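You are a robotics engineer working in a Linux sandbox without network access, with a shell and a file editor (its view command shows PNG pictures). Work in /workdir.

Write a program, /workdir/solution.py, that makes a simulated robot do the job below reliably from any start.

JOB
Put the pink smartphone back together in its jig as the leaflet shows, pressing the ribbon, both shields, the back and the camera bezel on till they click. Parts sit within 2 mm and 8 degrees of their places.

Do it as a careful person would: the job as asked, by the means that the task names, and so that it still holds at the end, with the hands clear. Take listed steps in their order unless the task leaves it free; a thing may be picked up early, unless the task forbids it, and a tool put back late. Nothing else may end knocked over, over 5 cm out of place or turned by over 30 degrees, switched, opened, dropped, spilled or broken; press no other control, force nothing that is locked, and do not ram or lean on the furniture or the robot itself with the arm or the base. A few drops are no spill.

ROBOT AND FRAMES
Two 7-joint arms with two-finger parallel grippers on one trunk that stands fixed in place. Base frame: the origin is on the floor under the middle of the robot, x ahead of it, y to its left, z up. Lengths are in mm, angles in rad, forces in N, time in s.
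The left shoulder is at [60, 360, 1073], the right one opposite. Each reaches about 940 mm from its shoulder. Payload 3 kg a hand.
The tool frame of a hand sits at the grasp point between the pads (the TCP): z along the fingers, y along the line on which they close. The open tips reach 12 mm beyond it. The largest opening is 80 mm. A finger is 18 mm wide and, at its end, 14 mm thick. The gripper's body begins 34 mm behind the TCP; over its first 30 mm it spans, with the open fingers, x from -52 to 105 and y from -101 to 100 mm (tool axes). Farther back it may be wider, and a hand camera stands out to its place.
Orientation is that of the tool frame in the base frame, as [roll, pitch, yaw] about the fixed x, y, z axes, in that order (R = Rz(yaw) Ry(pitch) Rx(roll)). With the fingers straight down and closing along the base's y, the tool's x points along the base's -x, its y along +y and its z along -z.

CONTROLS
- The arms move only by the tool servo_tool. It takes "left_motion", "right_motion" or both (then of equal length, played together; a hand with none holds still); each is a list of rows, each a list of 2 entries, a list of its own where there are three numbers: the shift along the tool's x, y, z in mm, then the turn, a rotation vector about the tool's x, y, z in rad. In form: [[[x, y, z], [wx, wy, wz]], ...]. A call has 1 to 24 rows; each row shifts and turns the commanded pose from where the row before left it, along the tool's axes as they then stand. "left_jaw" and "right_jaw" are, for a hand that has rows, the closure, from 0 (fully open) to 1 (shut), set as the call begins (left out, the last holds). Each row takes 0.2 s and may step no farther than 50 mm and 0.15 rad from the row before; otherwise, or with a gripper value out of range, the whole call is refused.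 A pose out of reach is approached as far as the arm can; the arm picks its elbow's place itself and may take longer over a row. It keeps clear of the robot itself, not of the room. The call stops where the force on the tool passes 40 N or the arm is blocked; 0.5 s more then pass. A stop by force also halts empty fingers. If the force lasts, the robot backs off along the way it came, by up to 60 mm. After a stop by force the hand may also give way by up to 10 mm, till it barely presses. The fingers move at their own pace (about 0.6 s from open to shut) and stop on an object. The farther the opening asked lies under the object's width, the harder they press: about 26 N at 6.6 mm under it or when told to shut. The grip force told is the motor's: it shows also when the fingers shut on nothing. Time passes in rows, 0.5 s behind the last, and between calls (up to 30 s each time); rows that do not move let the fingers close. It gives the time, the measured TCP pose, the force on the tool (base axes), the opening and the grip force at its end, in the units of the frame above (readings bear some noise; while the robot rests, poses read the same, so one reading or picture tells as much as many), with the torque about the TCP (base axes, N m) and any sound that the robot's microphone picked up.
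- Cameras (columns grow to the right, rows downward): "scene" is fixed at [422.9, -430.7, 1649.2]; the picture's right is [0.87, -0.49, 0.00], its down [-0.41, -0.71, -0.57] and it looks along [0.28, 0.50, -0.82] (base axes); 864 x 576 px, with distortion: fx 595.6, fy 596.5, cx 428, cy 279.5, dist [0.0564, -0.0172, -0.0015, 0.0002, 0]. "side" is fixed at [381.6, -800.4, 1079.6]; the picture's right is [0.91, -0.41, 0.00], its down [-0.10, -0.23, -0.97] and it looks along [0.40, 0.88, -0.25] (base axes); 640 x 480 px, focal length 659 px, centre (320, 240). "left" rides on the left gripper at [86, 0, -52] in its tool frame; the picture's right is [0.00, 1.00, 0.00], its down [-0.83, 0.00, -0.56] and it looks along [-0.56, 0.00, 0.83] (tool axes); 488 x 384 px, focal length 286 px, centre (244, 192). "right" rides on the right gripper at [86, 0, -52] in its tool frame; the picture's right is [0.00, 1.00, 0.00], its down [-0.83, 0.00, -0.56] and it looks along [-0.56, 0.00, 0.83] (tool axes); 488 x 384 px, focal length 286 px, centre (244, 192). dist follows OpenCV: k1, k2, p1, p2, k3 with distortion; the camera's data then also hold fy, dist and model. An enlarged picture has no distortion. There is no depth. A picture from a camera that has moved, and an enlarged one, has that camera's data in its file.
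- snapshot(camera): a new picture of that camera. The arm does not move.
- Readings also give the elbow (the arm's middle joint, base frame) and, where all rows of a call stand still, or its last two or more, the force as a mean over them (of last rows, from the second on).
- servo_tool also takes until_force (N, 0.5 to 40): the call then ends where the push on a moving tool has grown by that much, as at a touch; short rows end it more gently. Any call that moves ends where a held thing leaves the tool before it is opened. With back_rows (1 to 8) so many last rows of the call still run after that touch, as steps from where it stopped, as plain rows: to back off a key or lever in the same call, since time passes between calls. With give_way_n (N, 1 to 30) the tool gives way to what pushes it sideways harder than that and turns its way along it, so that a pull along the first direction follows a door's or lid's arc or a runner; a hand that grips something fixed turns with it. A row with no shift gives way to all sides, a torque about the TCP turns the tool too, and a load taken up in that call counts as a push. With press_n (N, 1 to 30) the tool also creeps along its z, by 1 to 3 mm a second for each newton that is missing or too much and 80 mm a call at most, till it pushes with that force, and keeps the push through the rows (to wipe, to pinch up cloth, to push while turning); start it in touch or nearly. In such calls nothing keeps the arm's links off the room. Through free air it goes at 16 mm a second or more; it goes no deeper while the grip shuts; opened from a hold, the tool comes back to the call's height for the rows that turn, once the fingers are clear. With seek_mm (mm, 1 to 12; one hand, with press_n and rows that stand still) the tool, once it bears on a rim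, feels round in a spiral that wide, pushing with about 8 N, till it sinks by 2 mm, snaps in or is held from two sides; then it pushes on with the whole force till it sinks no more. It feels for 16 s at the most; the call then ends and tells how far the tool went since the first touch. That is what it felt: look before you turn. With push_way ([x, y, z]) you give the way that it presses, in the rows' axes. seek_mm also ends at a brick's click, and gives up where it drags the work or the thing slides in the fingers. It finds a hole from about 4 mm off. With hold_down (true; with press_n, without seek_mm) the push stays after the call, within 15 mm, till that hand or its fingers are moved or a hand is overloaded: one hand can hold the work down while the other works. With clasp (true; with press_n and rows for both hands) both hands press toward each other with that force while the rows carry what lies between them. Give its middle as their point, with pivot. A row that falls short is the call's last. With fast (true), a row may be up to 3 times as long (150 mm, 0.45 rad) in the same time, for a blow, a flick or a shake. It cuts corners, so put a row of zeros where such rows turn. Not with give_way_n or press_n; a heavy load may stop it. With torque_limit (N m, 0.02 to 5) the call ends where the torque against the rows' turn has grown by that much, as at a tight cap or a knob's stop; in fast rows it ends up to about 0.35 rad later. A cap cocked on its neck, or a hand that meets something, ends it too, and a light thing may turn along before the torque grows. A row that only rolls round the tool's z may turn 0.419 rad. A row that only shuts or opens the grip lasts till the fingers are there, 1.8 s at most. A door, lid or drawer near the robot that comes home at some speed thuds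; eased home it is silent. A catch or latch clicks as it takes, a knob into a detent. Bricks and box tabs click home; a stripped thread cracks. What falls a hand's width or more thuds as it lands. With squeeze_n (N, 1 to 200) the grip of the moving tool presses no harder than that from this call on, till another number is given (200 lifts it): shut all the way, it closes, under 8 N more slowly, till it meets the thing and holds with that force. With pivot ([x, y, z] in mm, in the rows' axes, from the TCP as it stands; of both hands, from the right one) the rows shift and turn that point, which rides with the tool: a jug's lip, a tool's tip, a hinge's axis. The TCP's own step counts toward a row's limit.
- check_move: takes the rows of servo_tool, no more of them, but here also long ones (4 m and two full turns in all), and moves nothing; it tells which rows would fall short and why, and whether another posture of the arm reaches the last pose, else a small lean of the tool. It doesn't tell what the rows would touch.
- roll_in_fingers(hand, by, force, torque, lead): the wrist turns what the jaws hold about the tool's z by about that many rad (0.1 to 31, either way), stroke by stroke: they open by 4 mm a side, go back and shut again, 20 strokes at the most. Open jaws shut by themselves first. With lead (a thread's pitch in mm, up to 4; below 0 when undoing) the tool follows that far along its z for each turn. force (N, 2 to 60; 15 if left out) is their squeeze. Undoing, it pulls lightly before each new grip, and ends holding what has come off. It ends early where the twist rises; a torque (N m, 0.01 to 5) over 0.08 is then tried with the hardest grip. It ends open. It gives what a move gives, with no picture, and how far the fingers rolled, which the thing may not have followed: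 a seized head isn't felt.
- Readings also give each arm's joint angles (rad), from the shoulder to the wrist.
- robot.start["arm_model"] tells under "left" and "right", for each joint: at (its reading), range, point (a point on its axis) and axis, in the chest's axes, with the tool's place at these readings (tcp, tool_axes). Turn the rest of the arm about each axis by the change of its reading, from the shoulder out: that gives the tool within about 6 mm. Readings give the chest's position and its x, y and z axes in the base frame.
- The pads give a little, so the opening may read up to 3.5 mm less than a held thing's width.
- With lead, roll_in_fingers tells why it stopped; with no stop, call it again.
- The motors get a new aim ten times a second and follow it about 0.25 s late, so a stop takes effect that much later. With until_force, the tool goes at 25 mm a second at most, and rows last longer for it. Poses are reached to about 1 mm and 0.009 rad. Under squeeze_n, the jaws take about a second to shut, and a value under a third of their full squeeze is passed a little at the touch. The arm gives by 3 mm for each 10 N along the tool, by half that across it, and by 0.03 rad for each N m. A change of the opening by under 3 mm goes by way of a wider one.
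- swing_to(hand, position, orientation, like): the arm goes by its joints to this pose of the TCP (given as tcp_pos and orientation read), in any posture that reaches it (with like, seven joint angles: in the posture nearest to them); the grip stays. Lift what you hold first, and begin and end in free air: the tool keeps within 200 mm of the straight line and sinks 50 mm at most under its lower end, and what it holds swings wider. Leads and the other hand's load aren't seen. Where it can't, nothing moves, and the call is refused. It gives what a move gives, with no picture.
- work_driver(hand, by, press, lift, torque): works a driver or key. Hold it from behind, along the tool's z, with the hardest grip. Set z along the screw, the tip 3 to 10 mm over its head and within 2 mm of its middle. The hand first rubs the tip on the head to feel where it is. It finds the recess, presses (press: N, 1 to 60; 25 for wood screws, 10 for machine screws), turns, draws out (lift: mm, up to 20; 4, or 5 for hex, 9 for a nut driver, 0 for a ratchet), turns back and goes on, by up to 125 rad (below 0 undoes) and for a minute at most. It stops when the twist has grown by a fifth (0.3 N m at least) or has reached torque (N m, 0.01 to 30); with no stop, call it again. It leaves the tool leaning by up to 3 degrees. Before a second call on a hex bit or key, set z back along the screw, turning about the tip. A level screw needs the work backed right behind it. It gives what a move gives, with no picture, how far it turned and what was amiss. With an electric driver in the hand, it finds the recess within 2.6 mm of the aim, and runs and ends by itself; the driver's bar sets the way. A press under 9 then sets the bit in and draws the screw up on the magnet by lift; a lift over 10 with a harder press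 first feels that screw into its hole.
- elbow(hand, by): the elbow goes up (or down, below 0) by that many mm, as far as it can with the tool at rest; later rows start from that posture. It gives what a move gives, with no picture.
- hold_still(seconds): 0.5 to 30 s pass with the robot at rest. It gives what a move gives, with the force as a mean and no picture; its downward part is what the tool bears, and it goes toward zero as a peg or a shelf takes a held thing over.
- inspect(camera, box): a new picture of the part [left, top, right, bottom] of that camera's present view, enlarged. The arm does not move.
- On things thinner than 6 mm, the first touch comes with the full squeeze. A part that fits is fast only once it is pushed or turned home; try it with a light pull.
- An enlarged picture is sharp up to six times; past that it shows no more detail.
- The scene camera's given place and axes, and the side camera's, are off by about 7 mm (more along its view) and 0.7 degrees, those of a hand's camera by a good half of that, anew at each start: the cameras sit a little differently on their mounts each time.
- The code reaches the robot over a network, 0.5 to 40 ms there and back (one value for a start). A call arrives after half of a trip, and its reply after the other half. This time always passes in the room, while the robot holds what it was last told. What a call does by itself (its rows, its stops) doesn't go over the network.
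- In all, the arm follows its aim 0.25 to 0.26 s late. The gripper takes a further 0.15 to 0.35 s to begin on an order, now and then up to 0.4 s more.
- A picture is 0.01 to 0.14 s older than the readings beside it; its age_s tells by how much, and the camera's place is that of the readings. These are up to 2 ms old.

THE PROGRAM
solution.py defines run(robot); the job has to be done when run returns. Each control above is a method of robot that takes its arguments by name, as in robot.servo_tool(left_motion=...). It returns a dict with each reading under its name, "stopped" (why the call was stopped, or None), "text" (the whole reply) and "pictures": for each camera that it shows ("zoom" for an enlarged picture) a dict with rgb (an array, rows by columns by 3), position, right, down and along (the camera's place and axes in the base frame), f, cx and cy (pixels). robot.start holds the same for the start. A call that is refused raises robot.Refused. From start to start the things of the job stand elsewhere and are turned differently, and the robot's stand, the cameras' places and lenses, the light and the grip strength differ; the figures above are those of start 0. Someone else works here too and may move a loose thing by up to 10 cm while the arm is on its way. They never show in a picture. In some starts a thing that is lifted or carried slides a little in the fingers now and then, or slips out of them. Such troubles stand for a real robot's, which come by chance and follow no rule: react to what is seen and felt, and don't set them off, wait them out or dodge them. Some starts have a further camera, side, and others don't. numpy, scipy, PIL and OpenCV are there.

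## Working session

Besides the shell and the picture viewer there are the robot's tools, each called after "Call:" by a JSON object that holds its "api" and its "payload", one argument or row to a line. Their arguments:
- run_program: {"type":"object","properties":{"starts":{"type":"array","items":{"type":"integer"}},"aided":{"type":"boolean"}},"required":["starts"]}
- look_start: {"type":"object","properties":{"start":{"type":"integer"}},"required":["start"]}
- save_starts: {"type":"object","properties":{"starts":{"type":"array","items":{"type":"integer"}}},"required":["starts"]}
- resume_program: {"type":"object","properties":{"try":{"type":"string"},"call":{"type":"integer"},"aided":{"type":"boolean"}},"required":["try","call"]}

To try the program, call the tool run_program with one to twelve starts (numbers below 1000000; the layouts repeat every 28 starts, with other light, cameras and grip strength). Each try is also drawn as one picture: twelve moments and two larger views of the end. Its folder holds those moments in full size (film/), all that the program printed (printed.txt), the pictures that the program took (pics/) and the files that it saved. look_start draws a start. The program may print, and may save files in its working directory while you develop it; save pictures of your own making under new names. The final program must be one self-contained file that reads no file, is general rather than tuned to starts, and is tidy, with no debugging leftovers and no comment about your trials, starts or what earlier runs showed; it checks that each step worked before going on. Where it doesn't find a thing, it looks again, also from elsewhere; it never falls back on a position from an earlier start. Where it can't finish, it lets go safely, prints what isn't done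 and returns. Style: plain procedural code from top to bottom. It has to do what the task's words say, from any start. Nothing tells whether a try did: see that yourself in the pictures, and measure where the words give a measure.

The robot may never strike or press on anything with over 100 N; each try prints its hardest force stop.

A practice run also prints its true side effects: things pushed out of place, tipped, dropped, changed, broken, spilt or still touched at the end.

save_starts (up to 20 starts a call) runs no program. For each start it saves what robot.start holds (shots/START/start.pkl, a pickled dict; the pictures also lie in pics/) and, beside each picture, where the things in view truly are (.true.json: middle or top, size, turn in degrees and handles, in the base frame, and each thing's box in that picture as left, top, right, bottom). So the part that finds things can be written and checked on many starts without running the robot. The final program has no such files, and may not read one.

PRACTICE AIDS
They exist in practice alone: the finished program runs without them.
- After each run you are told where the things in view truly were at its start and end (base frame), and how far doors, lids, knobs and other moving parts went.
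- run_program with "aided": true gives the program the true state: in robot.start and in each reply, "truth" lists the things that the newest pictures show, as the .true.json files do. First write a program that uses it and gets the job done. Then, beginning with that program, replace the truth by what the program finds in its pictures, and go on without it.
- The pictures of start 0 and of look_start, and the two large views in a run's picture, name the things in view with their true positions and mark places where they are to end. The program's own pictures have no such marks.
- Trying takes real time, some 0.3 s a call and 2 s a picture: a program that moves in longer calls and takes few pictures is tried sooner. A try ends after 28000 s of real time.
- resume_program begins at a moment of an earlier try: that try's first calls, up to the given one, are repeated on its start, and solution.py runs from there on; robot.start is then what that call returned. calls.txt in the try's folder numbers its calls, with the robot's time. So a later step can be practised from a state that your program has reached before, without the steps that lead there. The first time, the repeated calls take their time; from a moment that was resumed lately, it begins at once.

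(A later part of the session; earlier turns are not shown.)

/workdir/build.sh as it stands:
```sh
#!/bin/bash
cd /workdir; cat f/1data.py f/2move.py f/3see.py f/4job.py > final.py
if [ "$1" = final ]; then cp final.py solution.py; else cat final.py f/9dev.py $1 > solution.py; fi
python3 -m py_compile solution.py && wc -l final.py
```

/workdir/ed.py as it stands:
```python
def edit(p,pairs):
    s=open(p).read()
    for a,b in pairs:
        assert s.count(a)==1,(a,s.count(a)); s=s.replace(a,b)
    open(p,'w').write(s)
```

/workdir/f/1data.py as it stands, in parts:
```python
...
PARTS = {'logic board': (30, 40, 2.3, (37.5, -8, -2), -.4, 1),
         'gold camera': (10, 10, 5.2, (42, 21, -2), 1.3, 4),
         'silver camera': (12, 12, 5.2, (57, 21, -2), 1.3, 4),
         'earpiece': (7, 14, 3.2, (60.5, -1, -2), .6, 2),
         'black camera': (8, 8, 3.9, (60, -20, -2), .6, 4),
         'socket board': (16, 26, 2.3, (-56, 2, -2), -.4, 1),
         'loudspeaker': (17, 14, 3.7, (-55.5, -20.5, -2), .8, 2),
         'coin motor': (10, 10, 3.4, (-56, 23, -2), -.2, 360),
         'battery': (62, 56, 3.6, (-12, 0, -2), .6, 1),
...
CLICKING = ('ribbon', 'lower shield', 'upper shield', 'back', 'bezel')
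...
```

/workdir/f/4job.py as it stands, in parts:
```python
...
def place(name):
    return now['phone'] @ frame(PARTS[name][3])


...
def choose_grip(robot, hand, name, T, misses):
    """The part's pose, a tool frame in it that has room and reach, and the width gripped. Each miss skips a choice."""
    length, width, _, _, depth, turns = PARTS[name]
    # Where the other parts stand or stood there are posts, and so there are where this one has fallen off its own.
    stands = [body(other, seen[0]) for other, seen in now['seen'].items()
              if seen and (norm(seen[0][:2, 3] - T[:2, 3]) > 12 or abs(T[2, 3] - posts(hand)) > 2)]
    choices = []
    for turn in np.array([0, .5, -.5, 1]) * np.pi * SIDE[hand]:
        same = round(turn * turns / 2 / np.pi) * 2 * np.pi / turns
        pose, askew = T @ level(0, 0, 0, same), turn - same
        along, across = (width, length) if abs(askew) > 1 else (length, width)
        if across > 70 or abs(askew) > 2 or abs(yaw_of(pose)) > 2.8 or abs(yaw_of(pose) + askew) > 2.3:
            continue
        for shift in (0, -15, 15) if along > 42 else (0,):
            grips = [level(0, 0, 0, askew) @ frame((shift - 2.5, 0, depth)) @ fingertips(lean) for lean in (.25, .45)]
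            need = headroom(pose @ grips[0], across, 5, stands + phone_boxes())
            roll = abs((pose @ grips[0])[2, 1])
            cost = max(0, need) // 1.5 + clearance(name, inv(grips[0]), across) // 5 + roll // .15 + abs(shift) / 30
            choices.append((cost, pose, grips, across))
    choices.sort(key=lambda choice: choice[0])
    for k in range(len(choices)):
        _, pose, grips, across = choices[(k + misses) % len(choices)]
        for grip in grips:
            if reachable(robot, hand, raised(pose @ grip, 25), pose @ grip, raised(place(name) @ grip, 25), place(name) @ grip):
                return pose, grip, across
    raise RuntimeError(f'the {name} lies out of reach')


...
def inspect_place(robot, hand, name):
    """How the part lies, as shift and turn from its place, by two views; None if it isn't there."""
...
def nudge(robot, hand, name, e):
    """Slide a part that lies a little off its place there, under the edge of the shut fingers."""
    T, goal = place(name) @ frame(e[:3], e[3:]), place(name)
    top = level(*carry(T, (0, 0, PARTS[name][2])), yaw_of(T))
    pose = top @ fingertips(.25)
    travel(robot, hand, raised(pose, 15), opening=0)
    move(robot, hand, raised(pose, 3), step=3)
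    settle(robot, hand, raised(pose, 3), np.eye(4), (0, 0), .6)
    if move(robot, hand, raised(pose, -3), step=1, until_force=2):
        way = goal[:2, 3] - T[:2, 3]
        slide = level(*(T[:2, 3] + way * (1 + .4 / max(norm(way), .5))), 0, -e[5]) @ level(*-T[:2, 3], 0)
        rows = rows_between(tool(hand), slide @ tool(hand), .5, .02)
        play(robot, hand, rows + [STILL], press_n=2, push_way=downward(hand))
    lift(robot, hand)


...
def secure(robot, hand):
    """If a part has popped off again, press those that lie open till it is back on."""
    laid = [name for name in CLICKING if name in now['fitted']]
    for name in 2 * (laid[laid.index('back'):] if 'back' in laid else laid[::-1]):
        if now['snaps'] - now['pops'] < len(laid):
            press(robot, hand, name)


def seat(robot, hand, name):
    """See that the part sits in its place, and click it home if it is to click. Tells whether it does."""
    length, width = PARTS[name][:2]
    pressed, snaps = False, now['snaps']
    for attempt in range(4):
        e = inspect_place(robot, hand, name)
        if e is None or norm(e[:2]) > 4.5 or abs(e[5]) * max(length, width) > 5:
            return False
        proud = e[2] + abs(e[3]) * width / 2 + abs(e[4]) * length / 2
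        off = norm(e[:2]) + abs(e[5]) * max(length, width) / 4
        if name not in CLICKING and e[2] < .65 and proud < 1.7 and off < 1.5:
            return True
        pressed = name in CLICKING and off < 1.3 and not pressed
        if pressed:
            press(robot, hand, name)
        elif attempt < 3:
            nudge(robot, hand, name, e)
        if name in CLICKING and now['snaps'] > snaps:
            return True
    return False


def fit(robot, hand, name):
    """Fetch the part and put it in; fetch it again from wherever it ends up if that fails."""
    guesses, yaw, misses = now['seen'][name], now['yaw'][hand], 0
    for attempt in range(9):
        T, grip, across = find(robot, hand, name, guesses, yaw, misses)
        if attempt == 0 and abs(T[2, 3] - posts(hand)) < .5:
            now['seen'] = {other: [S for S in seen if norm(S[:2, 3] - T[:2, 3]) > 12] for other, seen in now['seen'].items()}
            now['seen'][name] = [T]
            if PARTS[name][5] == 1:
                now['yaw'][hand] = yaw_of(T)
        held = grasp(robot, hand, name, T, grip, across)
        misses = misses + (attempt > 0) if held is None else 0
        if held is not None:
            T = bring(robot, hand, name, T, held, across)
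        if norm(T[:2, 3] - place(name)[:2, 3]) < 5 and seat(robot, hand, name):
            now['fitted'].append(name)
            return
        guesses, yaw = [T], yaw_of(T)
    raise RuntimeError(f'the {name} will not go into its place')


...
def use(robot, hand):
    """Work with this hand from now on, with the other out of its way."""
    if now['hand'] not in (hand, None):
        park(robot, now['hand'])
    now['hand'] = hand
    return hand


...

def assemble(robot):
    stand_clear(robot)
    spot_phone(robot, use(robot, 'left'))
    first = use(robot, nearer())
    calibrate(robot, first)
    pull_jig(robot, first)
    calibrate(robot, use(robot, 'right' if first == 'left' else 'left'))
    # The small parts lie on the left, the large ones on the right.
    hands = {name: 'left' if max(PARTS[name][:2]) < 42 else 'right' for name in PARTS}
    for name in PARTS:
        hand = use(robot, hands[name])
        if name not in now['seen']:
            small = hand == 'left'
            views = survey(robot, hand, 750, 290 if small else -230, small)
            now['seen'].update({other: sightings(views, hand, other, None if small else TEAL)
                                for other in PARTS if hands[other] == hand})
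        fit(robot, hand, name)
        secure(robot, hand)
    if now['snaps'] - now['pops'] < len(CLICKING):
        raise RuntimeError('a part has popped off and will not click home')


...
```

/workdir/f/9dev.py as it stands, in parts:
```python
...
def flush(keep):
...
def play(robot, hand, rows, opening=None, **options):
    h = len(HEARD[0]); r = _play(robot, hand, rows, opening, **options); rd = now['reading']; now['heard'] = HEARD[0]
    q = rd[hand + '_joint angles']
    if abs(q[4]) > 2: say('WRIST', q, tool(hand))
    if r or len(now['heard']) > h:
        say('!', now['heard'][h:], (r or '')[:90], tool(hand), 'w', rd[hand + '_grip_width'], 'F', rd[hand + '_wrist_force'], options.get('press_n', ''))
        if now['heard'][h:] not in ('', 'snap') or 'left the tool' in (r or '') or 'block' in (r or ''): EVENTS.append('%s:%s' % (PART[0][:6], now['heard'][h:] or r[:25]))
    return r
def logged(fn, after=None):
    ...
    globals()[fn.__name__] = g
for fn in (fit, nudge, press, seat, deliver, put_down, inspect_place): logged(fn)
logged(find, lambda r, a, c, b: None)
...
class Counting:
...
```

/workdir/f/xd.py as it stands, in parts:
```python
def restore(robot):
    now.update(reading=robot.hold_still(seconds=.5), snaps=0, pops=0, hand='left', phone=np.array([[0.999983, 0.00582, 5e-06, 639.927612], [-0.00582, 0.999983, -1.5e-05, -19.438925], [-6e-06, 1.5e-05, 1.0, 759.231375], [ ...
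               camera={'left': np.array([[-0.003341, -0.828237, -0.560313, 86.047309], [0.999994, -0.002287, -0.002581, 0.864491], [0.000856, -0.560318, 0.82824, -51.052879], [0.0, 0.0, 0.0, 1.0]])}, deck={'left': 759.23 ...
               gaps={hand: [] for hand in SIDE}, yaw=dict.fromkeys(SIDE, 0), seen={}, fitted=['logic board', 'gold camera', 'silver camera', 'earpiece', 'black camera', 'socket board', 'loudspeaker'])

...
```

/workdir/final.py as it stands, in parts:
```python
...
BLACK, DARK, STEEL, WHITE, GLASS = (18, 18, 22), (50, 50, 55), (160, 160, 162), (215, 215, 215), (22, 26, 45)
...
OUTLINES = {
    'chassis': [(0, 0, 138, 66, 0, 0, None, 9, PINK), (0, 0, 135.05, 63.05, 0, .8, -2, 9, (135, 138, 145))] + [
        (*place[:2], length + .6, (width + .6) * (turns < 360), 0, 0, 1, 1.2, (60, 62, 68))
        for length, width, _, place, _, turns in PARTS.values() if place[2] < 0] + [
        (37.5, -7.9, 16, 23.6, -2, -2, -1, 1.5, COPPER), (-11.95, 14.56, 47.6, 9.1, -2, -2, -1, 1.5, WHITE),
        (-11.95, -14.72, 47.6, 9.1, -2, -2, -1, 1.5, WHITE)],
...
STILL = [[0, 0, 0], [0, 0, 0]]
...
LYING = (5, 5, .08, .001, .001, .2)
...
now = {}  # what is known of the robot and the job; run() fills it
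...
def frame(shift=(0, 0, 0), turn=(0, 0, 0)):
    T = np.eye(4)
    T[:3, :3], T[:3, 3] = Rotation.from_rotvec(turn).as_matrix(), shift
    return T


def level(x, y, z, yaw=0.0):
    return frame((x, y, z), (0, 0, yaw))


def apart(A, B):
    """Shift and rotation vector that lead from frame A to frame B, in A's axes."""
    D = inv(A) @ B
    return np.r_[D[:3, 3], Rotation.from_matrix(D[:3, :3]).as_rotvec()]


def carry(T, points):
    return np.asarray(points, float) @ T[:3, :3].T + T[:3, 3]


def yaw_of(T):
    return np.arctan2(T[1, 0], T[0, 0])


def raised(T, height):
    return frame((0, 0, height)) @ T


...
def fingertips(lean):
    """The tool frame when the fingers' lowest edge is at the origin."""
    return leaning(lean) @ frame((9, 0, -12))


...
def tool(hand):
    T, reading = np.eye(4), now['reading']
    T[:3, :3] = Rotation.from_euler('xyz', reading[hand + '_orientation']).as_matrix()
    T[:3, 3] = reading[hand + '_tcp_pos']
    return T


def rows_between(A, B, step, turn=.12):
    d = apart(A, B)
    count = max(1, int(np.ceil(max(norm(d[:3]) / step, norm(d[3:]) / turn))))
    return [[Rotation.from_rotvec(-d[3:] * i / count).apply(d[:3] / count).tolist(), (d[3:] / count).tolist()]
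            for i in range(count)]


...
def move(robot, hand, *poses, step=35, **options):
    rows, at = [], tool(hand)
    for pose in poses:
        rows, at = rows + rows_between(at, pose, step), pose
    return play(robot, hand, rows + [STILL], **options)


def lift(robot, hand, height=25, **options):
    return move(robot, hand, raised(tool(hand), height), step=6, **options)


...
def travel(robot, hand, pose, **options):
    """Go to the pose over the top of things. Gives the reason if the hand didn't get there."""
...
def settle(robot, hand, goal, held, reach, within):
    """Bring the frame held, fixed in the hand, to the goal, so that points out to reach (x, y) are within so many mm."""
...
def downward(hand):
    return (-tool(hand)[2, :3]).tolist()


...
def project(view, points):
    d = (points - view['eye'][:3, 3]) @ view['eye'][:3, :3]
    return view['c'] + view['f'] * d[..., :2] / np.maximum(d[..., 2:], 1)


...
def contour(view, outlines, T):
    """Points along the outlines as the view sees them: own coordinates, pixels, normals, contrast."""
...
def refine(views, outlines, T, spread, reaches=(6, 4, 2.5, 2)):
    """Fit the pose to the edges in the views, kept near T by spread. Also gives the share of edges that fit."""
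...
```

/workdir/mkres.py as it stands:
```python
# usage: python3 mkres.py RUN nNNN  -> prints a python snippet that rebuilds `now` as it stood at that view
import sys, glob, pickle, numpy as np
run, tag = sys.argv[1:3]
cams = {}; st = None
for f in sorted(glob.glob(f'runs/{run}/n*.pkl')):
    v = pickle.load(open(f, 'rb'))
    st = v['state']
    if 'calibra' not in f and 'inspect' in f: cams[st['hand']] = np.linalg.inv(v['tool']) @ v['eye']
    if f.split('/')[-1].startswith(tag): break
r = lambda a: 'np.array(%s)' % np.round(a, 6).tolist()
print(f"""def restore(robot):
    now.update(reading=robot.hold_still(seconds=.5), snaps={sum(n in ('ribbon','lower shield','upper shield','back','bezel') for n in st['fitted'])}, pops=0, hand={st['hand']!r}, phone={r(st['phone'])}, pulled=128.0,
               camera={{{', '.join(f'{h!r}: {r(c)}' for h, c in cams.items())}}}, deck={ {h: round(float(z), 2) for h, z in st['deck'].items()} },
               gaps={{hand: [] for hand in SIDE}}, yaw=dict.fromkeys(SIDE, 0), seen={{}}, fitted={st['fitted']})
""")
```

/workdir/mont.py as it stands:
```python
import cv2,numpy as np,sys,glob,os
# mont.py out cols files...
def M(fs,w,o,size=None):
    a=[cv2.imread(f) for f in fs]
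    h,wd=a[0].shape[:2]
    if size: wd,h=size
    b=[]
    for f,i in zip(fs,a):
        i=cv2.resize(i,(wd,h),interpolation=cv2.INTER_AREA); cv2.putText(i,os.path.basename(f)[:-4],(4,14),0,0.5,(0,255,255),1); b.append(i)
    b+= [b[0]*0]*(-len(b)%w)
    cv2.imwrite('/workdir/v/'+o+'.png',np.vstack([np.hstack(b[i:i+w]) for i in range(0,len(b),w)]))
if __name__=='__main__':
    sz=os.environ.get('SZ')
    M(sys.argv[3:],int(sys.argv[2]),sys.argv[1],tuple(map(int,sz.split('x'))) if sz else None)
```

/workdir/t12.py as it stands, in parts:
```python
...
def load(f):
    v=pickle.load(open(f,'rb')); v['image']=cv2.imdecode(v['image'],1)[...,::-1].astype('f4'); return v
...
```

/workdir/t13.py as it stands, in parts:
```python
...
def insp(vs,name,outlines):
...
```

View /workdir/v/a.png

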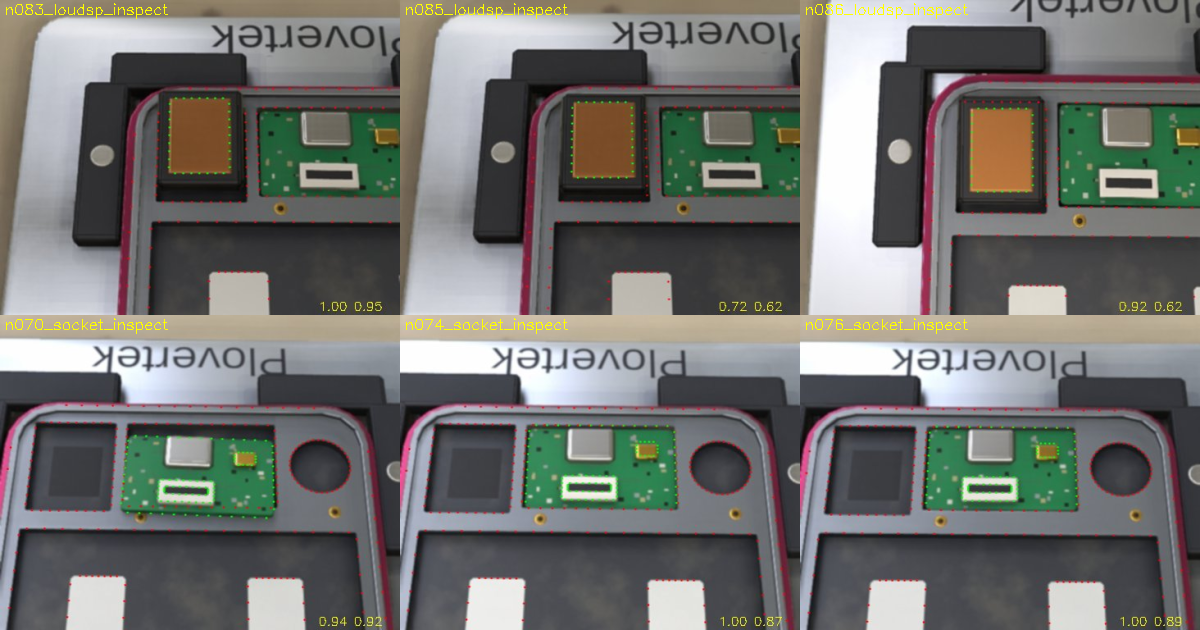

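```bash
cd /workdir && mkdir -p bak && cp -r f bak/f_054 && python3 - <<'EOF'
from ed import edit
edit('f/4job.py', [
("""            grips = [level(0, 0, 0, askew) @ frame((shift - 2.5, 0, depth)) @ fingertips(lean) for lean in (.25, .45)]
""", """            # A round part touches the pads on a line, which must be well clear of their edge.
            edge = shift - (3.5 if turns == 360 else 2.5)
            grips = [level(0, 0, 0, askew) @ frame((edge, 0, depth)) @ fingertips(lean) for lean in (.25, .45)]
"""),
('''    """Slide a part that lies a little off its place there, under the edge of the shut fingers."""
    T, goal = place(name) @ frame(e[:3], e[3:]), place(name)
    top = level(*carry(T, (0, 0, PARTS[name][2])), yaw_of(T))
    pose = top @ fingertips(.25)
    travel(robot, hand, raised(pose, 15), opening=0)
    move(robot, hand, raised(pose, 3), step=3)
    settle(robot, hand, raised(pose, 3), np.eye(4), (0, 0), .6)
    if move(robot, hand, raised(pose, -3), step=1, until_force=2):
        way = goal[:2, 3] - T[:2, 3]
        slide = level(*(T[:2, 3] + way * (1 + .4 / max(norm(way), .5))), 0, -e[5]) @ level(*-T[:2, 3], 0)
        rows = rows_between(tool(hand), slide @ tool(hand), .5, .02)
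        play(robot, hand, rows + [STILL], press_n=2, push_way=downward(hand))
    lift(robot, hand)
''', '''    """Slide a part that lies a little off its place there, under the edge of the shut fingers; over a pocket, stir it."""
    T = place(name) @ frame(e[:3], e[3:])
    pose = level(*carry(T, (0, 0, PARTS[name][2])), yaw_of(T)) @ fingertips(.25)
    travel(robot, hand, raised(pose, 15), opening=0)
    if not move(robot, hand, raised(pose, 4), step=3, until_force=3):
        settle(robot, hand, raised(pose, 4), np.eye(4), (0, 0), .6)
        if move(robot, hand, raised(pose, -3), step=1, until_force=2):
            way = place(name)[:2, 3] - T[:2, 3]
            end = level(*(T[:2, 3] + way * (1 + .4 / max(norm(way), .5))), 0, -e[5]) @ level(*-T[:2, 3], 0) @ tool(hand)
            ring = [frame((1.2 * np.cos(a), 1.2 * np.sin(a), 0)) @ end for a in np.arange(9) * np.pi / 4]
            stir = [row for A, B in zip([end, *ring], [*ring, end]) for row in rows_between(A, B, 1.3)]
            rows = rows_between(tool(hand), end, .5, .02) + stir * (name not in CLICKING)
            play(robot, hand, rows + [STILL], press_n=2, push_way=downward(hand))
    lift(robot, hand)
'''),
('''    pressed, snaps = False, now['snaps']
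    for attempt in range(4):
        e = inspect_place(robot, hand, name)
        if e is None or''', '''    pressed, doubted, snaps = False, False, now['snaps']
    for attempt in range(5):
        e = inspect_place(robot, hand, name)
        if e is None and not doubted:
            # A part that has caught on its pocket's rim can be hard to make out.
            doubted = True
            if name not in CLICKING:
                nudge(robot, hand, name, np.zeros(6))
            continue
        if e is None or'''),
("        elif attempt < 3:\n", "        elif attempt < 4:\n"),
('''def fit(robot, hand, name):
    """Fetch the part and put it in; fetch it again from wherever it ends up if that fails."""
    guesses, yaw, misses = now['seen'][name], now['yaw'][hand], 0
''', '''def fit(robot, hand, name, guesses):
    """Fetch the part and put it in, again from wherever it ends up if that fails. Tells whether it went in at once."""
    yaw, misses = now['yaw'][hand], 0
'''),
("""            now['fitted'].append(name)
            return
""", """            now['fitted'].append(name)
            return attempt == 0
"""),
('''def assemble(robot):
''', '''def hand_for(name):
    """The small parts lie on the left, the large ones on the right."""
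    return 'left' if max(PARTS[name][:2]) < 42 else 'right'


def lies_open(name):
    """Whether this is a part for a pocket, with neither a shield nor the back over it."""
    lids = [PARTS[lid] for lid in CLICKING[1:] if lid in now['fitted']]
    return name not in CLICKING and all(max(abs(np.subtract(PARTS[name][3], lid[3])[:2]) / lid[:2]) > .5 for lid in lids)


def review(robot):
    """After a mishap, see that the parts in the open pockets have stayed there, and refit any that hasn't."""
    for attempt in range(4):
        loose = next((name for name in now['fitted'][:-1] if lies_open(name) and not seat(robot, now['hand'], name)), None)
        if loose is None:
            return
        now['fitted'].remove(loose)
        fit(robot, use(robot, hand_for(loose)), loose, [place(loose)])
    raise RuntimeError('the parts do not stay in their pockets')


def assemble(robot):
'''),
('''    # The small parts lie on the left, the large ones on the right.
    hands = {name: 'left' if max(PARTS[name][:2]) < 42 else 'right' for name in PARTS}
    for name in PARTS:
        hand = use(robot, hands[name])
''', '''    for name in PARTS:
        hand = use(robot, hand_for(name))
'''),
('''                                for other in PARTS if hands[other] == hand})
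        fit(robot, hand, name)
        secure(robot, hand)
''', '''                                for other in PARTS if hand_for(other) == hand})
        if not fit(robot, hand, name, now['seen'][name]):
            review(robot)
        secure(robot, now['hand'])
'''),
])
edit('f/1data.py', [("'coin motor': (10, 10, 3.4, (-56, 23, -2), -.2, 360)", "'coin motor': (10, 10, 3.4, (-56, 23, -2), -.45, 360)")])
edit('f/9dev.py', [("for fn in (fit, nudge, press, seat, deliver, put_down, inspect_place): logged(fn)", "for fn in (fit, nudge, press, deliver, put_down, inspect_place): logged(fn)\nlogged(seat, lambda r, a, c, b: (a[2], r))\nlogged(review, lambda r, a, c, b: (EVENTS.append('review'),))")])
EOF
python3 mkres.py 054_start90 n061 > f/r90.py; cat > f/xe_body.py <<'EOF'
def run(robot):
    robot = Counting(robot); restore(robot); PART[0] = 'black camera'
    print(seat(robot, 'left', 'black camera')); now['fitted'].append('black camera')
    review(robot); flush(0); print(now['fitted'], EVENTS)
EOF
cat f/r90.py f/xe_body.py > f/xe.py; ./build.sh f/xe.py; sed -n 232,238p runs/054_start90/calls.txt
```

```text
1049 final.py
232 295.5 s servo_tool
233 297.6 s servo_tool
234 297.6 s inspect
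235 299.6 s servo_tool
236 299.6 s inspect
237 303.6 s servo_tool
238 303.6 s inspect
```

Call:
{"api": "resume_program", "payload": {
  "try": "054_start90",
  "call": 233
}}

```text
start 90: the program ran to its end; ended at 318 s after 21 calls; force stops 0; side effects: pr jig was pushed out of place; picture: runs/064_start90/film.png
truly, at the start (base frame, mm): blue logic board middle [837.0, 245.0, 754.0], turned -82.0 degrees; green socket board middle [845.0, 182.0, 754.0], turned -82.0 degrees; loudspeaker module middle [853.0, 128.0, 755.0], turned -82.0 degrees; large silver camera middle [775.0, 243.0, 756.0], turned -82.0 degrees; gold wide camera middle [782.0, 185.0, 756.0], turned -82.0 degrees; red earpiece middle [719.0, 235.0, 755.0], turned -82.0 degrees; coin motor middle [727.0, 178.0, 755.0], turned -82.0 degrees; silver flat battery middle [817.0, -253.0, 755.0], turned -90.0 degrees; orange ribbon strip middle [803.0, -329.0, 753.0], turned -90.0 degrees; steel upper shield middle [723.0, -253.0, 755.0], turned -90.0 degrees; black lower shield middle [681.0, -317.0, 755.0], turned -90.0 degrees; pink back shell middle [769.0, -413.0, 756.0], turned -90.0 degrees; camera bezel middle [735.0, 120.0, 754.0], turned -82.0 degrees; white sorting board middle [782.0, 185.0, 746.0], turned -82.0 degrees; teal sorting board middle [759.0, -331.0, 748.0], turned -90.0 degrees
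truly, at the end (base frame, mm): blue logic board middle [727.0, -29.0, 758.0], turned -90.0 degrees; green socket board middle [845.0, 182.0, 754.0], turned -82.0 degrees; loudspeaker module middle [853.0, 128.0, 755.0], turned -82.0 degrees; large silver camera middle [747.0, 0.0, 760.0], turned -91.0 degrees; gold wide camera middle [732.0, 1.0, 760.0], turned -90.0 degrees; small black camera middle [750.0, -41.0, 760.0], turned -91.0 degrees; red earpiece middle [750.0, -21.0, 759.0], turned -90.0 degrees; coin motor middle [727.0, 178.0, 755.0], turned -82.0 degrees; silver flat battery middle [817.0, -253.0, 755.0], turned -90.0 degrees; orange ribbon strip middle [803.0, -329.0, 753.0], turned -90.0 degrees; steel upper shield middle [723.0, -253.0, 755.0], turned -90.0 degrees; black lower shield middle [681.0, -317.0, 755.0], turned -90.0 degrees; pink back shell middle [769.0, -413.0, 756.0], turned -90.0 degrees; camera bezel middle [735.0, 120.0, 754.0], turned -82.0 degrees; pink phone chassis middle [690.0, -21.0, 757.0], turned -90.0 degrees; aluminium phone jig middle [690.0, -21.0, 749.0], turned -90.0 degrees
True
['logic board', 'gold camera', 'silver camera', 'earpiece', 'black camera'] ['review']
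```

```bash
cd /workdir && grep -v sight_phone runs/064_start90/log.txt | cut -c1-150; SZ=400x315 python3 mont.py a 2 runs/064_start90/n000*.jpg runs/064_start90/n001*.jpg
```

```text
 302 c5 .. measure n001 (<749.9 -39.5 756.9 y-0.2 t17.8> 0.79)
 302 c5 . inspect_place [0.22 1.27 -0.09 | 17.7 -1.9 0.0]
 302 c5  seat black camera True
 306 c9 ... measure n003 (<727.0 -29.0 757.0 y0.4> 0.87)
 306 c9 .. inspect_place [-0.13 -0.19 0.01 | -0.0 0.2 0.3]
 306 c9 . seat logic board True
 310 c13 ... measure n005 (<731.6 0.5 757.2 y-0.1> 0.89)
 310 c13 .. inspect_place [-0.08 0.29 0.22 | -0.0 -0.2 -0.3]
 310 c13 . seat gold camera True
 314 c17 ... measure n007 (<746.6 0.3 757.2 y-0.7 t1.4> 0.88)
 314 c17 .. inspect_place [-0.13 0.05 0.19 | 1.3 -0.6 -0.8]
 314 c17 . seat silver camera True
 318 c21 ... measure n009 (<749.9 -21.3 757.3 y0.3> 0.98)
 318 c21 .. inspect_place [-0.29 0.34 0.25 | -0.2 0.4 0.1]
 318 c21 . seat earpiece True
 318 c21  review None
```

View /workdir/v/a.png

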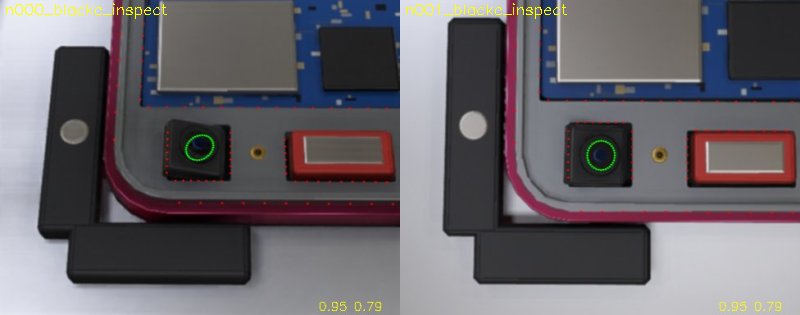

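```bash
cd /workdir && python3 - <<'EOF'
import re,glob,numpy as np,collections
num = lambda s: [float(x) for x in re.findall(r'-?\d+\.\d+', s)]
R=collections.defaultdict(list)
for f in sorted(glob.glob('runs/04[4689]*/log.txt')+glob.glob('runs/054*/log.txt')):
    for l in open(f):
        if ' == ' in l: part=l.split('== ')[1].strip()
        elif 'inspect_place [' in l: e=num(l.split('inspect_place')[1])
        elif 'seat True' in l: R[part].append((f[5:-8],e))
for p,rs in list(R.items())[:9]:
    E=np.array([e for _,e in rs]); t=np.hypot(E[:,3],E[:,4]); o=np.hypot(E[:,0],E[:,1])
    print('%-13s n%d tilt med %.1f p90 %.1f | z med %.2f sd %.2f | off p90 %.2f max %.2f'%(p,len(rs),np.median(t),np.percentile(t,90),np.median(E[:,2]),E[:,2].std(),np.percentile(o,90),o.max()))
    for (r,e),tt in zip(rs,t):
        if tt>4 or e[2]>.42: print('      ',r,e)
EOF
```

```text
logic board   n60 tilt med 0.2 p90 0.4 | z med 0.05 sd 0.05 | off p90 0.35 max 0.40
gold camera   n60 tilt med 3.8 p90 7.5 | z med 0.12 sd 0.10 | off p90 0.54 max 0.83
       044_start16 [0.26, 0.39, 0.12, 7.4, -0.7, 1.8]
       044_start17 [0.2, 0.5, 0.16, 5.2, 0.4, -0.9]
       044_start19 [0.04, 0.41, 0.18, 4.4, 0.6, 0.3]
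       044_start2 [-0.07, 0.42, 0.1, 7.1, -1.5, -1.5]
       044_start21 [0.33, 0.51, 0.08, 5.9, -1.0, 0.4]
       044_start4 [0.1, 0.42, 0.09, 7.0, 1.6, -1.4]
       046_start11 [0.03, 0.45, 0.2, 6.8, -1.4, 0.3]
       046_start24 [0.01, 0.5, 0.1, 6.3, -0.1, 0.3]
       046_start40 [0.24, 0.47, 0.1, 6.6, -0.2, -0.7]
       046_start50 [0.12, 0.51, 0.08, 7.0, -0.5, 0.4]
       046_start53 [0.25, 0.43, 0.1, 7.6, -2.0, 0.8]
       048_start60 [0.12, 0.47, 0.18, 6.9, 1.2, 0.1]
       048_start61 [0.11, 0.49, 0.12, 5.4, 1.1, -0.8]
       048_start66 [0.17, 0.39, 0.18, 7.9, 1.9, -1.0]
       048_start69 [0.15, 0.32, 0.09, 6.7, 1.0, -0.7]
       049_start61 [0.17, 0.48, 0.15, 7.1, 1.4, 0.1]
       049_start62 [0.15, 0.49, 0.12, 6.6, -2.7, 0.2]
       049_start63 [-0.1, 0.45, 0.12, 4.8, 1.1, -0.7]
       049_start67 [-0.05, 0.48, 0.19, 6.5, -2.0, 1.3]
       049_start71 [0.13, 0.51, 0.14, 4.7, -1.6, -0.1]
       049_start72 [-0.1, 0.48, 0.15, 6.5, -2.4, 0.4]
       049_start77 [0.0, 0.42, 0.22, 7.4, 2.2, -0.3]
       049_start79 [-0.07, 0.25, 0.17, 6.2, 1.5, -0.1]
       054_start84 [0.36, 0.48, 0.11, 5.3, -0.9, -0.0]
       054_start85 [-0.58, 0.6, -0.52, 6.1, 7.3, 1.5]
       054_start86 [0.41, 0.49, 0.11, 7.6, -2.0, 0.2]
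       054_start87 [-0.01, 0.44, 0.21, 7.3, -0.1, 0.2]
       054_start89 [0.16, 0.5, 0.05, 5.9, 0.9, -0.1]
       054_start96 [0.11, 0.55, 0.12, 7.9, -2.5, 0.2]
silver camera n60 tilt med 1.7 p90 3.0 | z med 0.14 sd 0.07 | off p90 0.37 max 0.61
       049_start61 [0.21, -0.57, 0.34, 4.1, -0.9, 0.6]
earpiece      n60 tilt med 1.7 p90 5.2 | z med 0.17 sd 0.23 | off p90 0.50 max 0.72
       044_start11 [-0.41, -0.39, -0.15, 0.1, 7.0, -0.3]
       044_start15 [0.05, -0.38, 0.35, -4.7, 2.3, 2.6]
       044_start16 [-0.11, -0.49, 0.16, -4.2, 0.5, 2.1]
       044_start17 [0.63, -0.34, -1.36, -0.1, -19.0, 0.1]
       046_start37 [0.23, -0.18, 0.64, -1.2, -1.3, 2.1]
       046_start46 [-0.38, 0.03, -0.09, 0.5, 7.8, -0.3]
       046_start48 [-0.48, 0.18, -0.02, 0.9, 4.3, 0.5]
       049_start79 [-0.13, 0.33, 0.29, -0.1, 5.4, 0.2]
       054_start88 [-0.26, -0.43, 0.03, -1.1, 5.2, 0.4]
       054_start90 [-0.04, -0.45, 0.22, -5.5, 1.6, 2.5]
black camera  n58 tilt med 2.1 p90 6.1 | z med 0.08 sd 0.10 | off p90 0.56 max 0.81
       044_start10 [-0.07, 0.32, 0.25, 5.5, 3.5, -3.6]
       044_start11 [-0.2, 0.52, 0.03, 6.1, -0.1, -3.5]
       044_start15 [-0.07, 0.44, 0.12, 5.9, 1.9, -2.3]
       044_start17 [-0.38, 0.62, 0.04, 10.4, 1.1, -1.7]
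       044_start19 [-0.23, 0.6, 0.0, 8.6, 0.2, -3.9]
       044_start23 [-0.09, 0.5, 0.1, 4.3, 2.3, -1.3]
       044_start3 [0.07, -0.49, 0.17, -6.2, -2.0, 1.3]
       046_start48 [0.45, 0.08, 0.03, 1.0, -4.4, -0.1]
       048_start40 [0.17, 0.0, 0.06, 0.7, -4.1, -0.0]
       048_start58 [0.65, -0.49, 0.33, -6.3, -8.1, 0.0]
       054_start86 [0.07, 0.13, 0.01, 2.4, -3.8, -0.0]
socket board  n58 tilt med 0.4 p90 4.9 | z med 0.12 sd 0.17 | off p90 0.40 max 0.54
       046_start34 [-0.36, 0.24, 0.52, 0.2, 4.7, -0.0]
       046_start48 [-0.31, 0.18, 0.56, 0.7, 5.5, -0.2]
       046_start50 [-0.25, 0.22, 0.62, 0.9, 5.5, -0.2]
       048_start56 [-0.33, 0.24, 0.53, 0.6, 4.9, -0.2]
       049_start61 [-0.23, -0.27, 0.63, -0.7, 5.5, 0.2]
       049_start77 [-0.3, -0.18, 0.55, -1.6, 5.5, 0.9]
       054_start84 [-0.26, -0.12, 0.55, -1.3, 4.7, 0.3]
       054_start89 [-0.27, -0.32, 0.57, -1.3, 5.2, 0.6]
       054_start96 [-0.33, 0.19, 0.55, 0.5, 4.5, -0.2]
loudspeaker   n58 tilt med 0.8 p90 1.3 | z med 0.24 sd 0.06 | off p90 0.42 max 1.06
coin motor    n55 tilt med 0.9 p90 1.5 | z med -0.07 sd 0.07 | off p90 0.37 max 0.69
       046_start24 [0.69, -0.01, -0.07, 0.4, 4.7, 0.0]
       049_start70 [-0.19, -0.14, -0.43, -0.7, 10.1, 0.0]
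battery       n55 tilt med 0.4 p90 0.6 | z med 0.13 sd 0.07 | off p90 0.47 max 0.59
```

```bash
cd /workdir && cat > t19.py <<'EOF'
from t12 import *
ims=[]
for f in ['runs/064_start90/n000*','runs/064_start90/n001*','runs/054_start90/n074*','runs/054_start90/n075*']+[x[:-4] for d in ('044_start17','048_start58') for x in sorted(glob.glob(f'runs/{d}/n*blackc_inspect.pkl'))[-2:]]:
    v=load(glob.glob(f+'.pkl')[0]); scr,eye,T,s=v['fits']['black camera']; v['eye']=eye
    c=project(v,carry(T,(0,0,2.5))).astype(int); k=3.2
    im=v['image'][c[1]-50:c[1]+50,c[0]-50:c[0]+50,::-1]
    im=cv2.resize(np.clip(im*2.6,0,255).astype('u1'),None,fx=k,fy=k,interpolation=cv2.INTER_CUBIC)
    for p in contour(v,OUTLINES['black camera'][1:],T)[1]: cv2.circle(im,tuple(np.round((p-c+50.5)*k).astype(int)),1,(0,255,0),-1)
    ims.append(im[::-1,::-1])
cv2.imwrite('v/a.png',np.vstack([np.hstack(ims[:4]),np.hstack(ims[4:])]))
EOF
python3 t19.py
```

```text
(no output)
```

View /workdir/v/a.png

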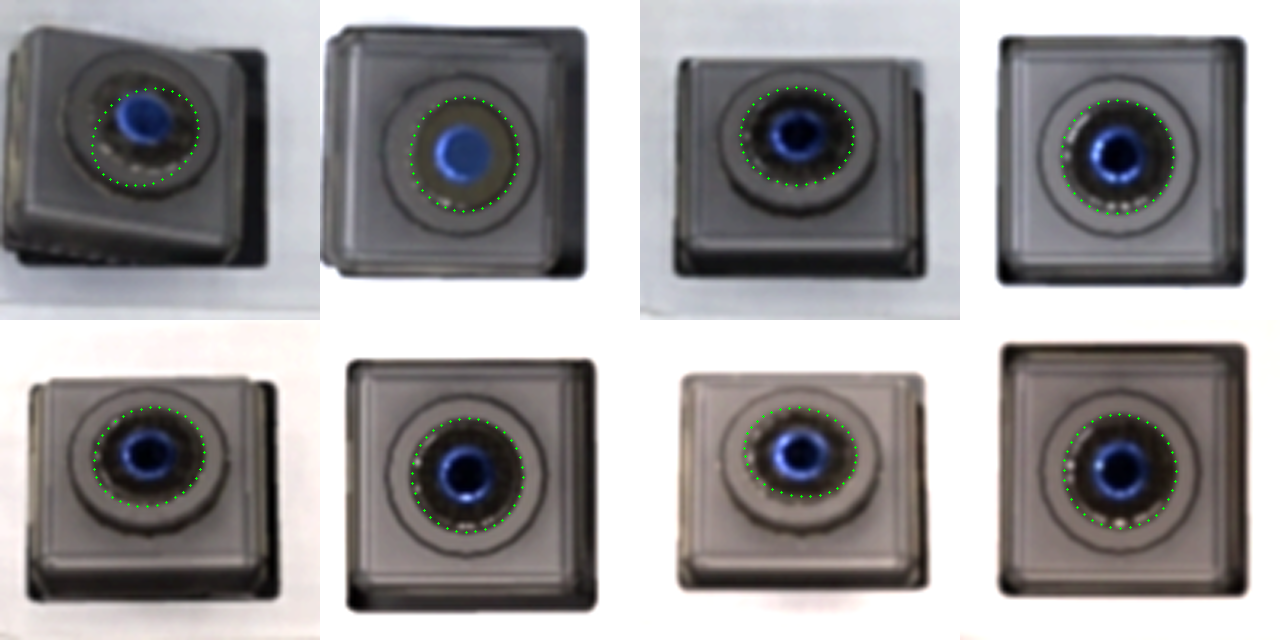

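```bash
cd /workdir && cat > t20.py <<'EOF'
from t13 import *
name='black camera'
base=OUTLINES[name][1:]
for label,o in (('old',base),('d1.9',base+[(0,0,1.9,0,3.9,3.9,0,0,GLASS)]),('d2.0 -1',base+[(0,0,2.0,0,3.9,3.9,-1,0,GLASS)])):
    R=[];E=[]
    for d in sorted(glob.glob('runs/04[489]*')+glob.glob('runs/054*')):
        for tag,L in (('blackc',R),('earpie',E)):
            fs=sorted(glob.glob(f'{d}/n*_{tag}_inspect.pkl'))[-2:]
            if len(fs)<2: continue
            vs=[load(f) for f in fs]
            try: e,s,st=insp(vs,name,o)
            except KeyError: continue
            L.append([s,*e[:3],np.degrees(norm(e[3:5]))])
    R=np.array(R);E=np.array(E)
    print(label,'real',len(R),'share',np.percentile(R[:,0],[0,5,50]),'z',np.percentile(R[:,3],[0,5,50,95,100]),'tilt',np.percentile(R[:,4],[50,90,100]),'off',np.percentile(np.hypot(R[:,1],R[:,2]),[50,90,100]))
    print('   empty',len(E),'share',np.percentile(E[:,0],[50,95,100]),E[E[:,3]>-1.5])
    for fs in (sorted(glob.glob('runs/064_start90/n00[01]*pkl')),sorted(glob.glob('runs/054_start90/n06[01]*pkl'))):
        e,s,st=insp([load(f) for f in fs],name,o); print('   hung',e[:3],np.degrees(e[3:]),s)
EOF
python3 t20.py
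```

```text
old real 48 share [0.81 0.92 0.99] z [-0.5   0.01  0.07  0.19  0.33] tilt [ 1.73  3.87 10.29] off [0.28 0.51 0.81]
   empty 48 share [0.6  0.88 0.88] [[ 0.6  -0.56  0.86 -0.63  2.69]
 [ 0.58 -0.66  0.87 -0.73  1.34]
 [ 0.6  -0.46  0.86 -0.71  4.59]
 [ 0.61 -0.69  0.83 -0.63  1.77]
 [ 0.6  -0.52  0.87 -0.68  2.87]
 [ 0.6  -0.5   0.88 -0.64  3.47]
 [ 0.61 -0.51  0.85 -0.58  3.15]
 [ 0.6  -0.55  0.84 -0.7   2.61]
 [ 0.57 -0.6   0.82 -0.72  2.44]
 [ 0.56 -0.61  0.86 -0.76  1.79]
 [ 0.6  -0.66  0.82 -0.79  1.34]
 [ 0.58 -0.63  0.8  -0.71  2.45]
 [ 0.6  -0.53  0.88 -0.67  2.77]
 [ 0.58 -0.66  0.92 -0.67  0.81]
 [ 0.57 -0.83  0.81 -0.79  2.73]
 [ 0.6  -0.66  0.91 -0.67  1.14]
 [ 0.61 -0.61  0.93 -0.62  1.51]
 [ 0.62 -0.66  0.86 -0.76  1.61]
 [ 0.61 -0.48  0.85 -0.56  3.92]
 [ 0.61 -0.52  0.88 -0.71  3.33]
 [ 0.6  -0.48  0.83 -0.69  4.09]
 [ 0.6  -0.48  0.8  -0.82  4.15]
 [ 0.6  -0.6   0.92 -0.65  1.51]
 [ 0.61 -0.41  0.84 -0.77  5.47]
 [ 0.57 -0.66  0.93 -0.69  0.46]
 [ 0.61 -0.51  0.93 -0.54  3.69]
 [ 0.58 -0.63  0.78 -0.81  2.62]
 [ 0.58 -0.63  0.83 -0.83  1.83]
 [ 0.6  -0.51  0.88 -0.6   2.98]
 [ 0.6  -0.6   0.85 -0.74  1.72]
 [ 0.58 -0.63  0.83 -0.74  2.25]]
   hung [ 0.26  1.22 -0.07] [17.1  -2.49  0.63] 0.7916666666666666
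   hung [-0.39  1.15 -0.77] [15.54  6.28  0.07] 0.6944444444444444
d1.9 real 48 share [0.58 0.71 0.92] z [-0.74 -0.21 -0.02  0.3   0.36] tilt [ 2.8  14.07 28.36] off [0.4  1.05 1.92]
   empty 48 share [0.33 0.38 0.42] [[ 0.3   2.06 -1.37  6.14  6.52]
 [ 0.36 -1.41 -2.05  0.02 20.56]
 [ 0.35  2.02 -1.13  6.05  5.53]
 [ 0.31  2.09 -2.4  -1.47  5.94]
 [ 0.22  3.64 -3.18 -0.19  4.26]
 [ 0.23  3.54 -1.46  7.81  5.29]
 [ 0.37  2.11 -1.04  6.05  2.7 ]
 [ 0.37 -1.4  -1.95  0.1  20.3 ]
 [ 0.35  2.01 -1.11  5.85  4.28]
 [ 0.33 -1.37 -1.87  0.04 18.84]
 [ 0.31  2.23 -2.48 -1.32  5.8 ]
 [ 0.22  0.24  0.52 -0.47  1.  ]
 [ 0.21  3.57 -3.18 -0.16  3.92]
 [ 0.38 -1.34 -2.33  0.06 22.26]
 [ 0.35  2.18 -1.04  6.27  4.25]
 [ 0.33  2.23 -1.23  6.33  4.9 ]
 [ 0.22  4.02 -3.18 -0.29  9.46]
 [ 0.31  2.19 -1.05  6.02  2.31]
 [ 0.35  2.   -1.08  6.15  4.48]
 [ 0.35  1.96 -1.11  5.76  5.13]
 [ 0.33  2.23 -2.42 -1.48  4.18]
 [ 0.42 -1.34 -2.03  0.08 21.99]
 [ 0.32  1.95 -1.06  5.86  5.48]
 [ 0.33  2.15 -1.01  6.17  3.7 ]
 [ 0.23  3.3  -3.14 -0.07  1.44]
 [ 0.31  2.06 -1.19  6.24  7.19]
 [ 0.33  2.04 -1.12  6.    4.84]
 [ 0.35  2.08 -1.08  6.15  4.17]
 [ 0.37 -1.19 -1.83  0.46 21.75]
 [ 0.33 -1.6  -1.92 -0.17 17.73]
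 [ 0.38 -1.25 -1.74  0.43 20.42]
 [ 0.4  -1.58 -1.91 -0.09 17.2 ]
 [ 0.31  1.86 -1.2   5.86  7.37]]
   hung [ 0.33 -0.9   1.05] [-13.85  -4.72  -5.67] 0.8888888888888888
   hung [ 0.3  -0.78  0.83] [-12.18  -3.9    0.1 ] 0.8402777777777778
d2.0 -1 real 48 share [0.69 0.88 0.95] z [-0.35 -0.02  0.07  0.17  0.21] tilt [1.96 3.14 3.65] off [0.24 0.45 0.82]
   empty 48 share [0.33 0.37 0.38] [[ 0.3  -0.83  0.72 -0.8   2.63]
 [ 0.29 -0.65  0.91 -0.64  1.06]
 [ 0.38 -0.56  0.85 -0.69  2.2 ]
 [ 0.34 -0.6   0.86 -0.79  2.61]
 [ 0.37 -0.69  0.85 -0.58  1.49]
 [ 0.36 -0.52  0.9  -0.54  2.68]
 [ 0.36  2.05 -0.95  5.96  2.56]
 [ 0.31 -0.47  0.85 -0.53  3.78]
 [ 0.36  2.06 -1.09  5.81  3.49]
 [ 0.28 -0.66  0.86 -0.76  1.24]
 [ 0.35  1.89 -1.18  6.01  6.91]
 [ 0.31  2.24 -2.49 -1.46  4.98]
 [ 0.33 -0.75  0.84 -0.76  1.83]
 [ 0.31 -0.64  0.93 -0.6   1.12]
 [ 0.35  2.11 -1.06  6.14  4.24]
 [ 0.34  2.15 -1.16  6.19  4.62]
 [ 0.31 -0.45  0.83 -0.65  4.23]
 [ 0.33  1.92 -0.99  5.89  4.75]
 [ 0.33 -0.56  0.93 -0.36  2.05]
 [ 0.37  2.04 -1.04  6.1   3.2 ]
 [ 0.37  1.91 -0.99  5.67  4.63]
 [ 0.33 -0.53  0.84 -0.51  3.27]
 [ 0.31 -0.55  0.86 -0.52  2.2 ]
 [ 0.29 -0.52  0.82 -0.69  3.49]
 [ 0.29 -0.54  0.82 -0.78  3.54]
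 [ 0.35 -0.79  0.8  -0.64  2.66]
 [ 0.33  2.06 -1.02  5.99  4.33]
 [ 0.33 -0.59  0.92 -0.46  2.64]
 [ 0.38 -0.31  1.09  0.96  6.49]
 [ 0.35 -0.53  0.89 -0.57  2.75]
 [ 0.3  -0.62  0.88 -0.69  1.34]
 [ 0.35  1.97 -1.12  5.93  4.32]
 [ 0.36 -0.56  0.87 -0.64  2.3 ]
 [ 0.33 -1.02  1.2   0.69  4.45]]
   hung [ 0.33 -1.02  1.11] [-16.37  -4.09   0.06] 0.8472222222222222
   hung [ 0.17 -1.    1.02] [-16.01  -2.71  -5.74] 0.7916666666666666
```

```bash
cd /workdir && cat > t21.py <<'EOF'
from t13 import *
import collections
name='black camera'
old=OUTLINES[name]; new=old+[(0,0,2.0,0,3.9,3.9,-1,0,GLASS)]
R=collections.defaultdict(list)
for d in sorted(glob.glob('runs/04[4689]*')+glob.glob('runs/054*')):
    k=0
    for f in sorted(glob.glob(f'{d}/n*_blackc_*.pkl')):
        kind=f.split('_')[-1][:-4]
        if kind in('survey','inspect'): continue
        v=load(f)
        if name not in v['fits']: continue
        scr,eye,T,s=v['fits'][name]; v['screens']=scr; v['eye']=eye
        if kind=='examine': kind+=str(k%2); k+=1
        a=refine([v],old,T,LYING); b=refine([v],new,T,LYING)
        if a[1]>.6: R[kind].append((a[1],b[1],norm(apart(a[0],b[0])[:2]),f))
for k,r in R.items():
    A=np.array([x[:3] for x in r]); print(k,len(r),'old',np.percentile(A[:,0],[0,10,50]),'new',np.percentile(A[:,1],[0,10,50]),'shift',np.percentile(A[:,2],[50,95,100]),min(r,key=lambda x:x[1])[3])
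name='loudspeaker'; E=[]
for d in sorted(glob.glob('runs/04[89]*')+glob.glob('runs/054*')):
    fs=sorted(glob.glob(f'{d}/n*_socket_inspect.pkl'))[-2:]
    if len(fs)<2: continue
    try: e,s,st=insp([load(f) for f in fs],name,OUTLINES[name][1:])
    except KeyError: continue
    E.append([s,*e[:3]])
E=np.array(E); print('empty speaker pocket',len(E),np.percentile(E[:,0],[50,100]),E[(E[:,3]>-1.5)&(E[:,0]>.4)])
EOF
python3 t21.py
```

```text
examine0 69 old [0.63 0.8  0.92] new [0.4  0.7  0.91] shift [0.03 0.05 0.07] runs/046_start37/n055_blackc_examine.pkl
examine1 63 old [0.62 0.84 0.95] new [0.39 0.8  0.89] shift [0.05 0.08 0.24] runs/046_start40/n085_blackc_examine.pkl
grasp 60 old [0.85 0.85 0.94] new [0.63 0.71 0.82] shift [0.04 0.08 0.1 ] runs/049_start63/n056_blackc_grasp.pkl
deliver 126 old [0.6  0.62 0.69] new [0.43 0.69 0.78] shift [0.08 0.48 0.97] runs/054_start87/n064_blackc_deliver.pkl
empty speaker pocket 36 [0.45 0.5 ] [[ 0.41  0.82 -0.75  1.48]
 [ 0.45  0.99 -0.54  1.7 ]
 [ 0.45  1.11 -0.43  2.13]
 [ 0.41  0.88 -0.54  1.72]
 [ 0.44  0.85 -0.63  1.66]
 [ 0.5   1.13 -0.48  1.9 ]
 [ 0.48  1.16 -0.42  2.2 ]
 [ 0.42 -4.   -1.21 -1.13]
 [ 0.45  0.79 -0.67  1.46]
 [ 0.41 -4.1  -1.32 -1.38]
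 [ 0.42  0.83 -0.69  1.65]
 [ 0.47  0.84 -0.61  1.76]
 [ 0.48  0.84 -0.63  1.54]
 [ 0.48  0.84 -0.64  1.67]
 [ 0.44 -4.12 -1.23 -1.39]
 [ 0.42  0.91 -0.54  1.7 ]
 [ 0.5   1.1  -0.45  2.02]
 [ 0.44  0.73 -0.65  1.4 ]
 [ 0.42 -4.01 -1.18 -1.2 ]
 [ 0.47  0.96 -0.52  1.76]
 [ 0.47  1.03 -0.51  1.84]
 [ 0.45  0.92 -0.55  1.57]
 [ 0.48  0.93 -0.56  1.73]
 [ 0.42 -4.07 -1.23 -1.3 ]
 [ 0.41 -4.02 -1.3  -1.21]
 [ 0.41 -4.12 -1.26 -1.38]
 [ 0.45  0.96 -0.57  1.77]
 [ 0.45  1.3  -0.43  2.31]
 [ 0.48  0.95 -0.43  2.02]
 [ 0.42 -4.15 -1.26 -1.44]
 [ 0.47  0.94 -0.53  1.72]
 [ 0.48  0.83 -0.64  1.45]
 [ 0.45  0.9  -0.64  1.76]
 [ 0.48  0.72 -0.67  1.51]
 [ 0.41  0.92 -0.55  1.73]
 [ 0.44  0.81 -0.6   1.58]]
```

```bash
cd /workdir && cat >> t21.py <<'EOF'
import os
low=[(x[1],x[0],x[3]) for k,r in R.items() for x in r if x[1]<.64]
print(*[('%.2f %.2f '%x[:2])+x[2][5:-4] for x in sorted(low)],sep='\n')
os.system('SZ=300x236 python3 mont.py a 5 '+' '.join(x[2][:-3]+'jpg' for x in sorted(low)[:15]))
EOF
python3 t21.py | grep blackc | tail -n +5
```

```text
0.39 0.62 046_start40/n085_blackc_examine
0.40 0.63 046_start37/n055_blackc_examine
0.43 0.62 054_start90/n071_blackc_examine
0.43 0.65 054_start87/n064_blackc_deliver
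0.44 0.70 046_start40/n054_blackc_examine
0.44 0.65 054_start87/n063_blackc_deliver
0.45 0.72 046_start40/n061_blackc_examine
0.45 0.72 046_start40/n069_blackc_examine
0.46 0.73 049_start71/n060_blackc_deliver
0.47 0.71 049_start71/n061_blackc_deliver
0.47 0.75 049_start71/n062_blackc_deliver
0.48 0.77 049_start70/n056_blackc_examine
0.50 0.80 046_start40/n077_blackc_examine
0.50 0.80 046_start48/n053_blackc_examine
0.63 0.66 048_start58/n058_blackc_deliver
0.63 0.85 049_start63/n056_blackc_grasp
```

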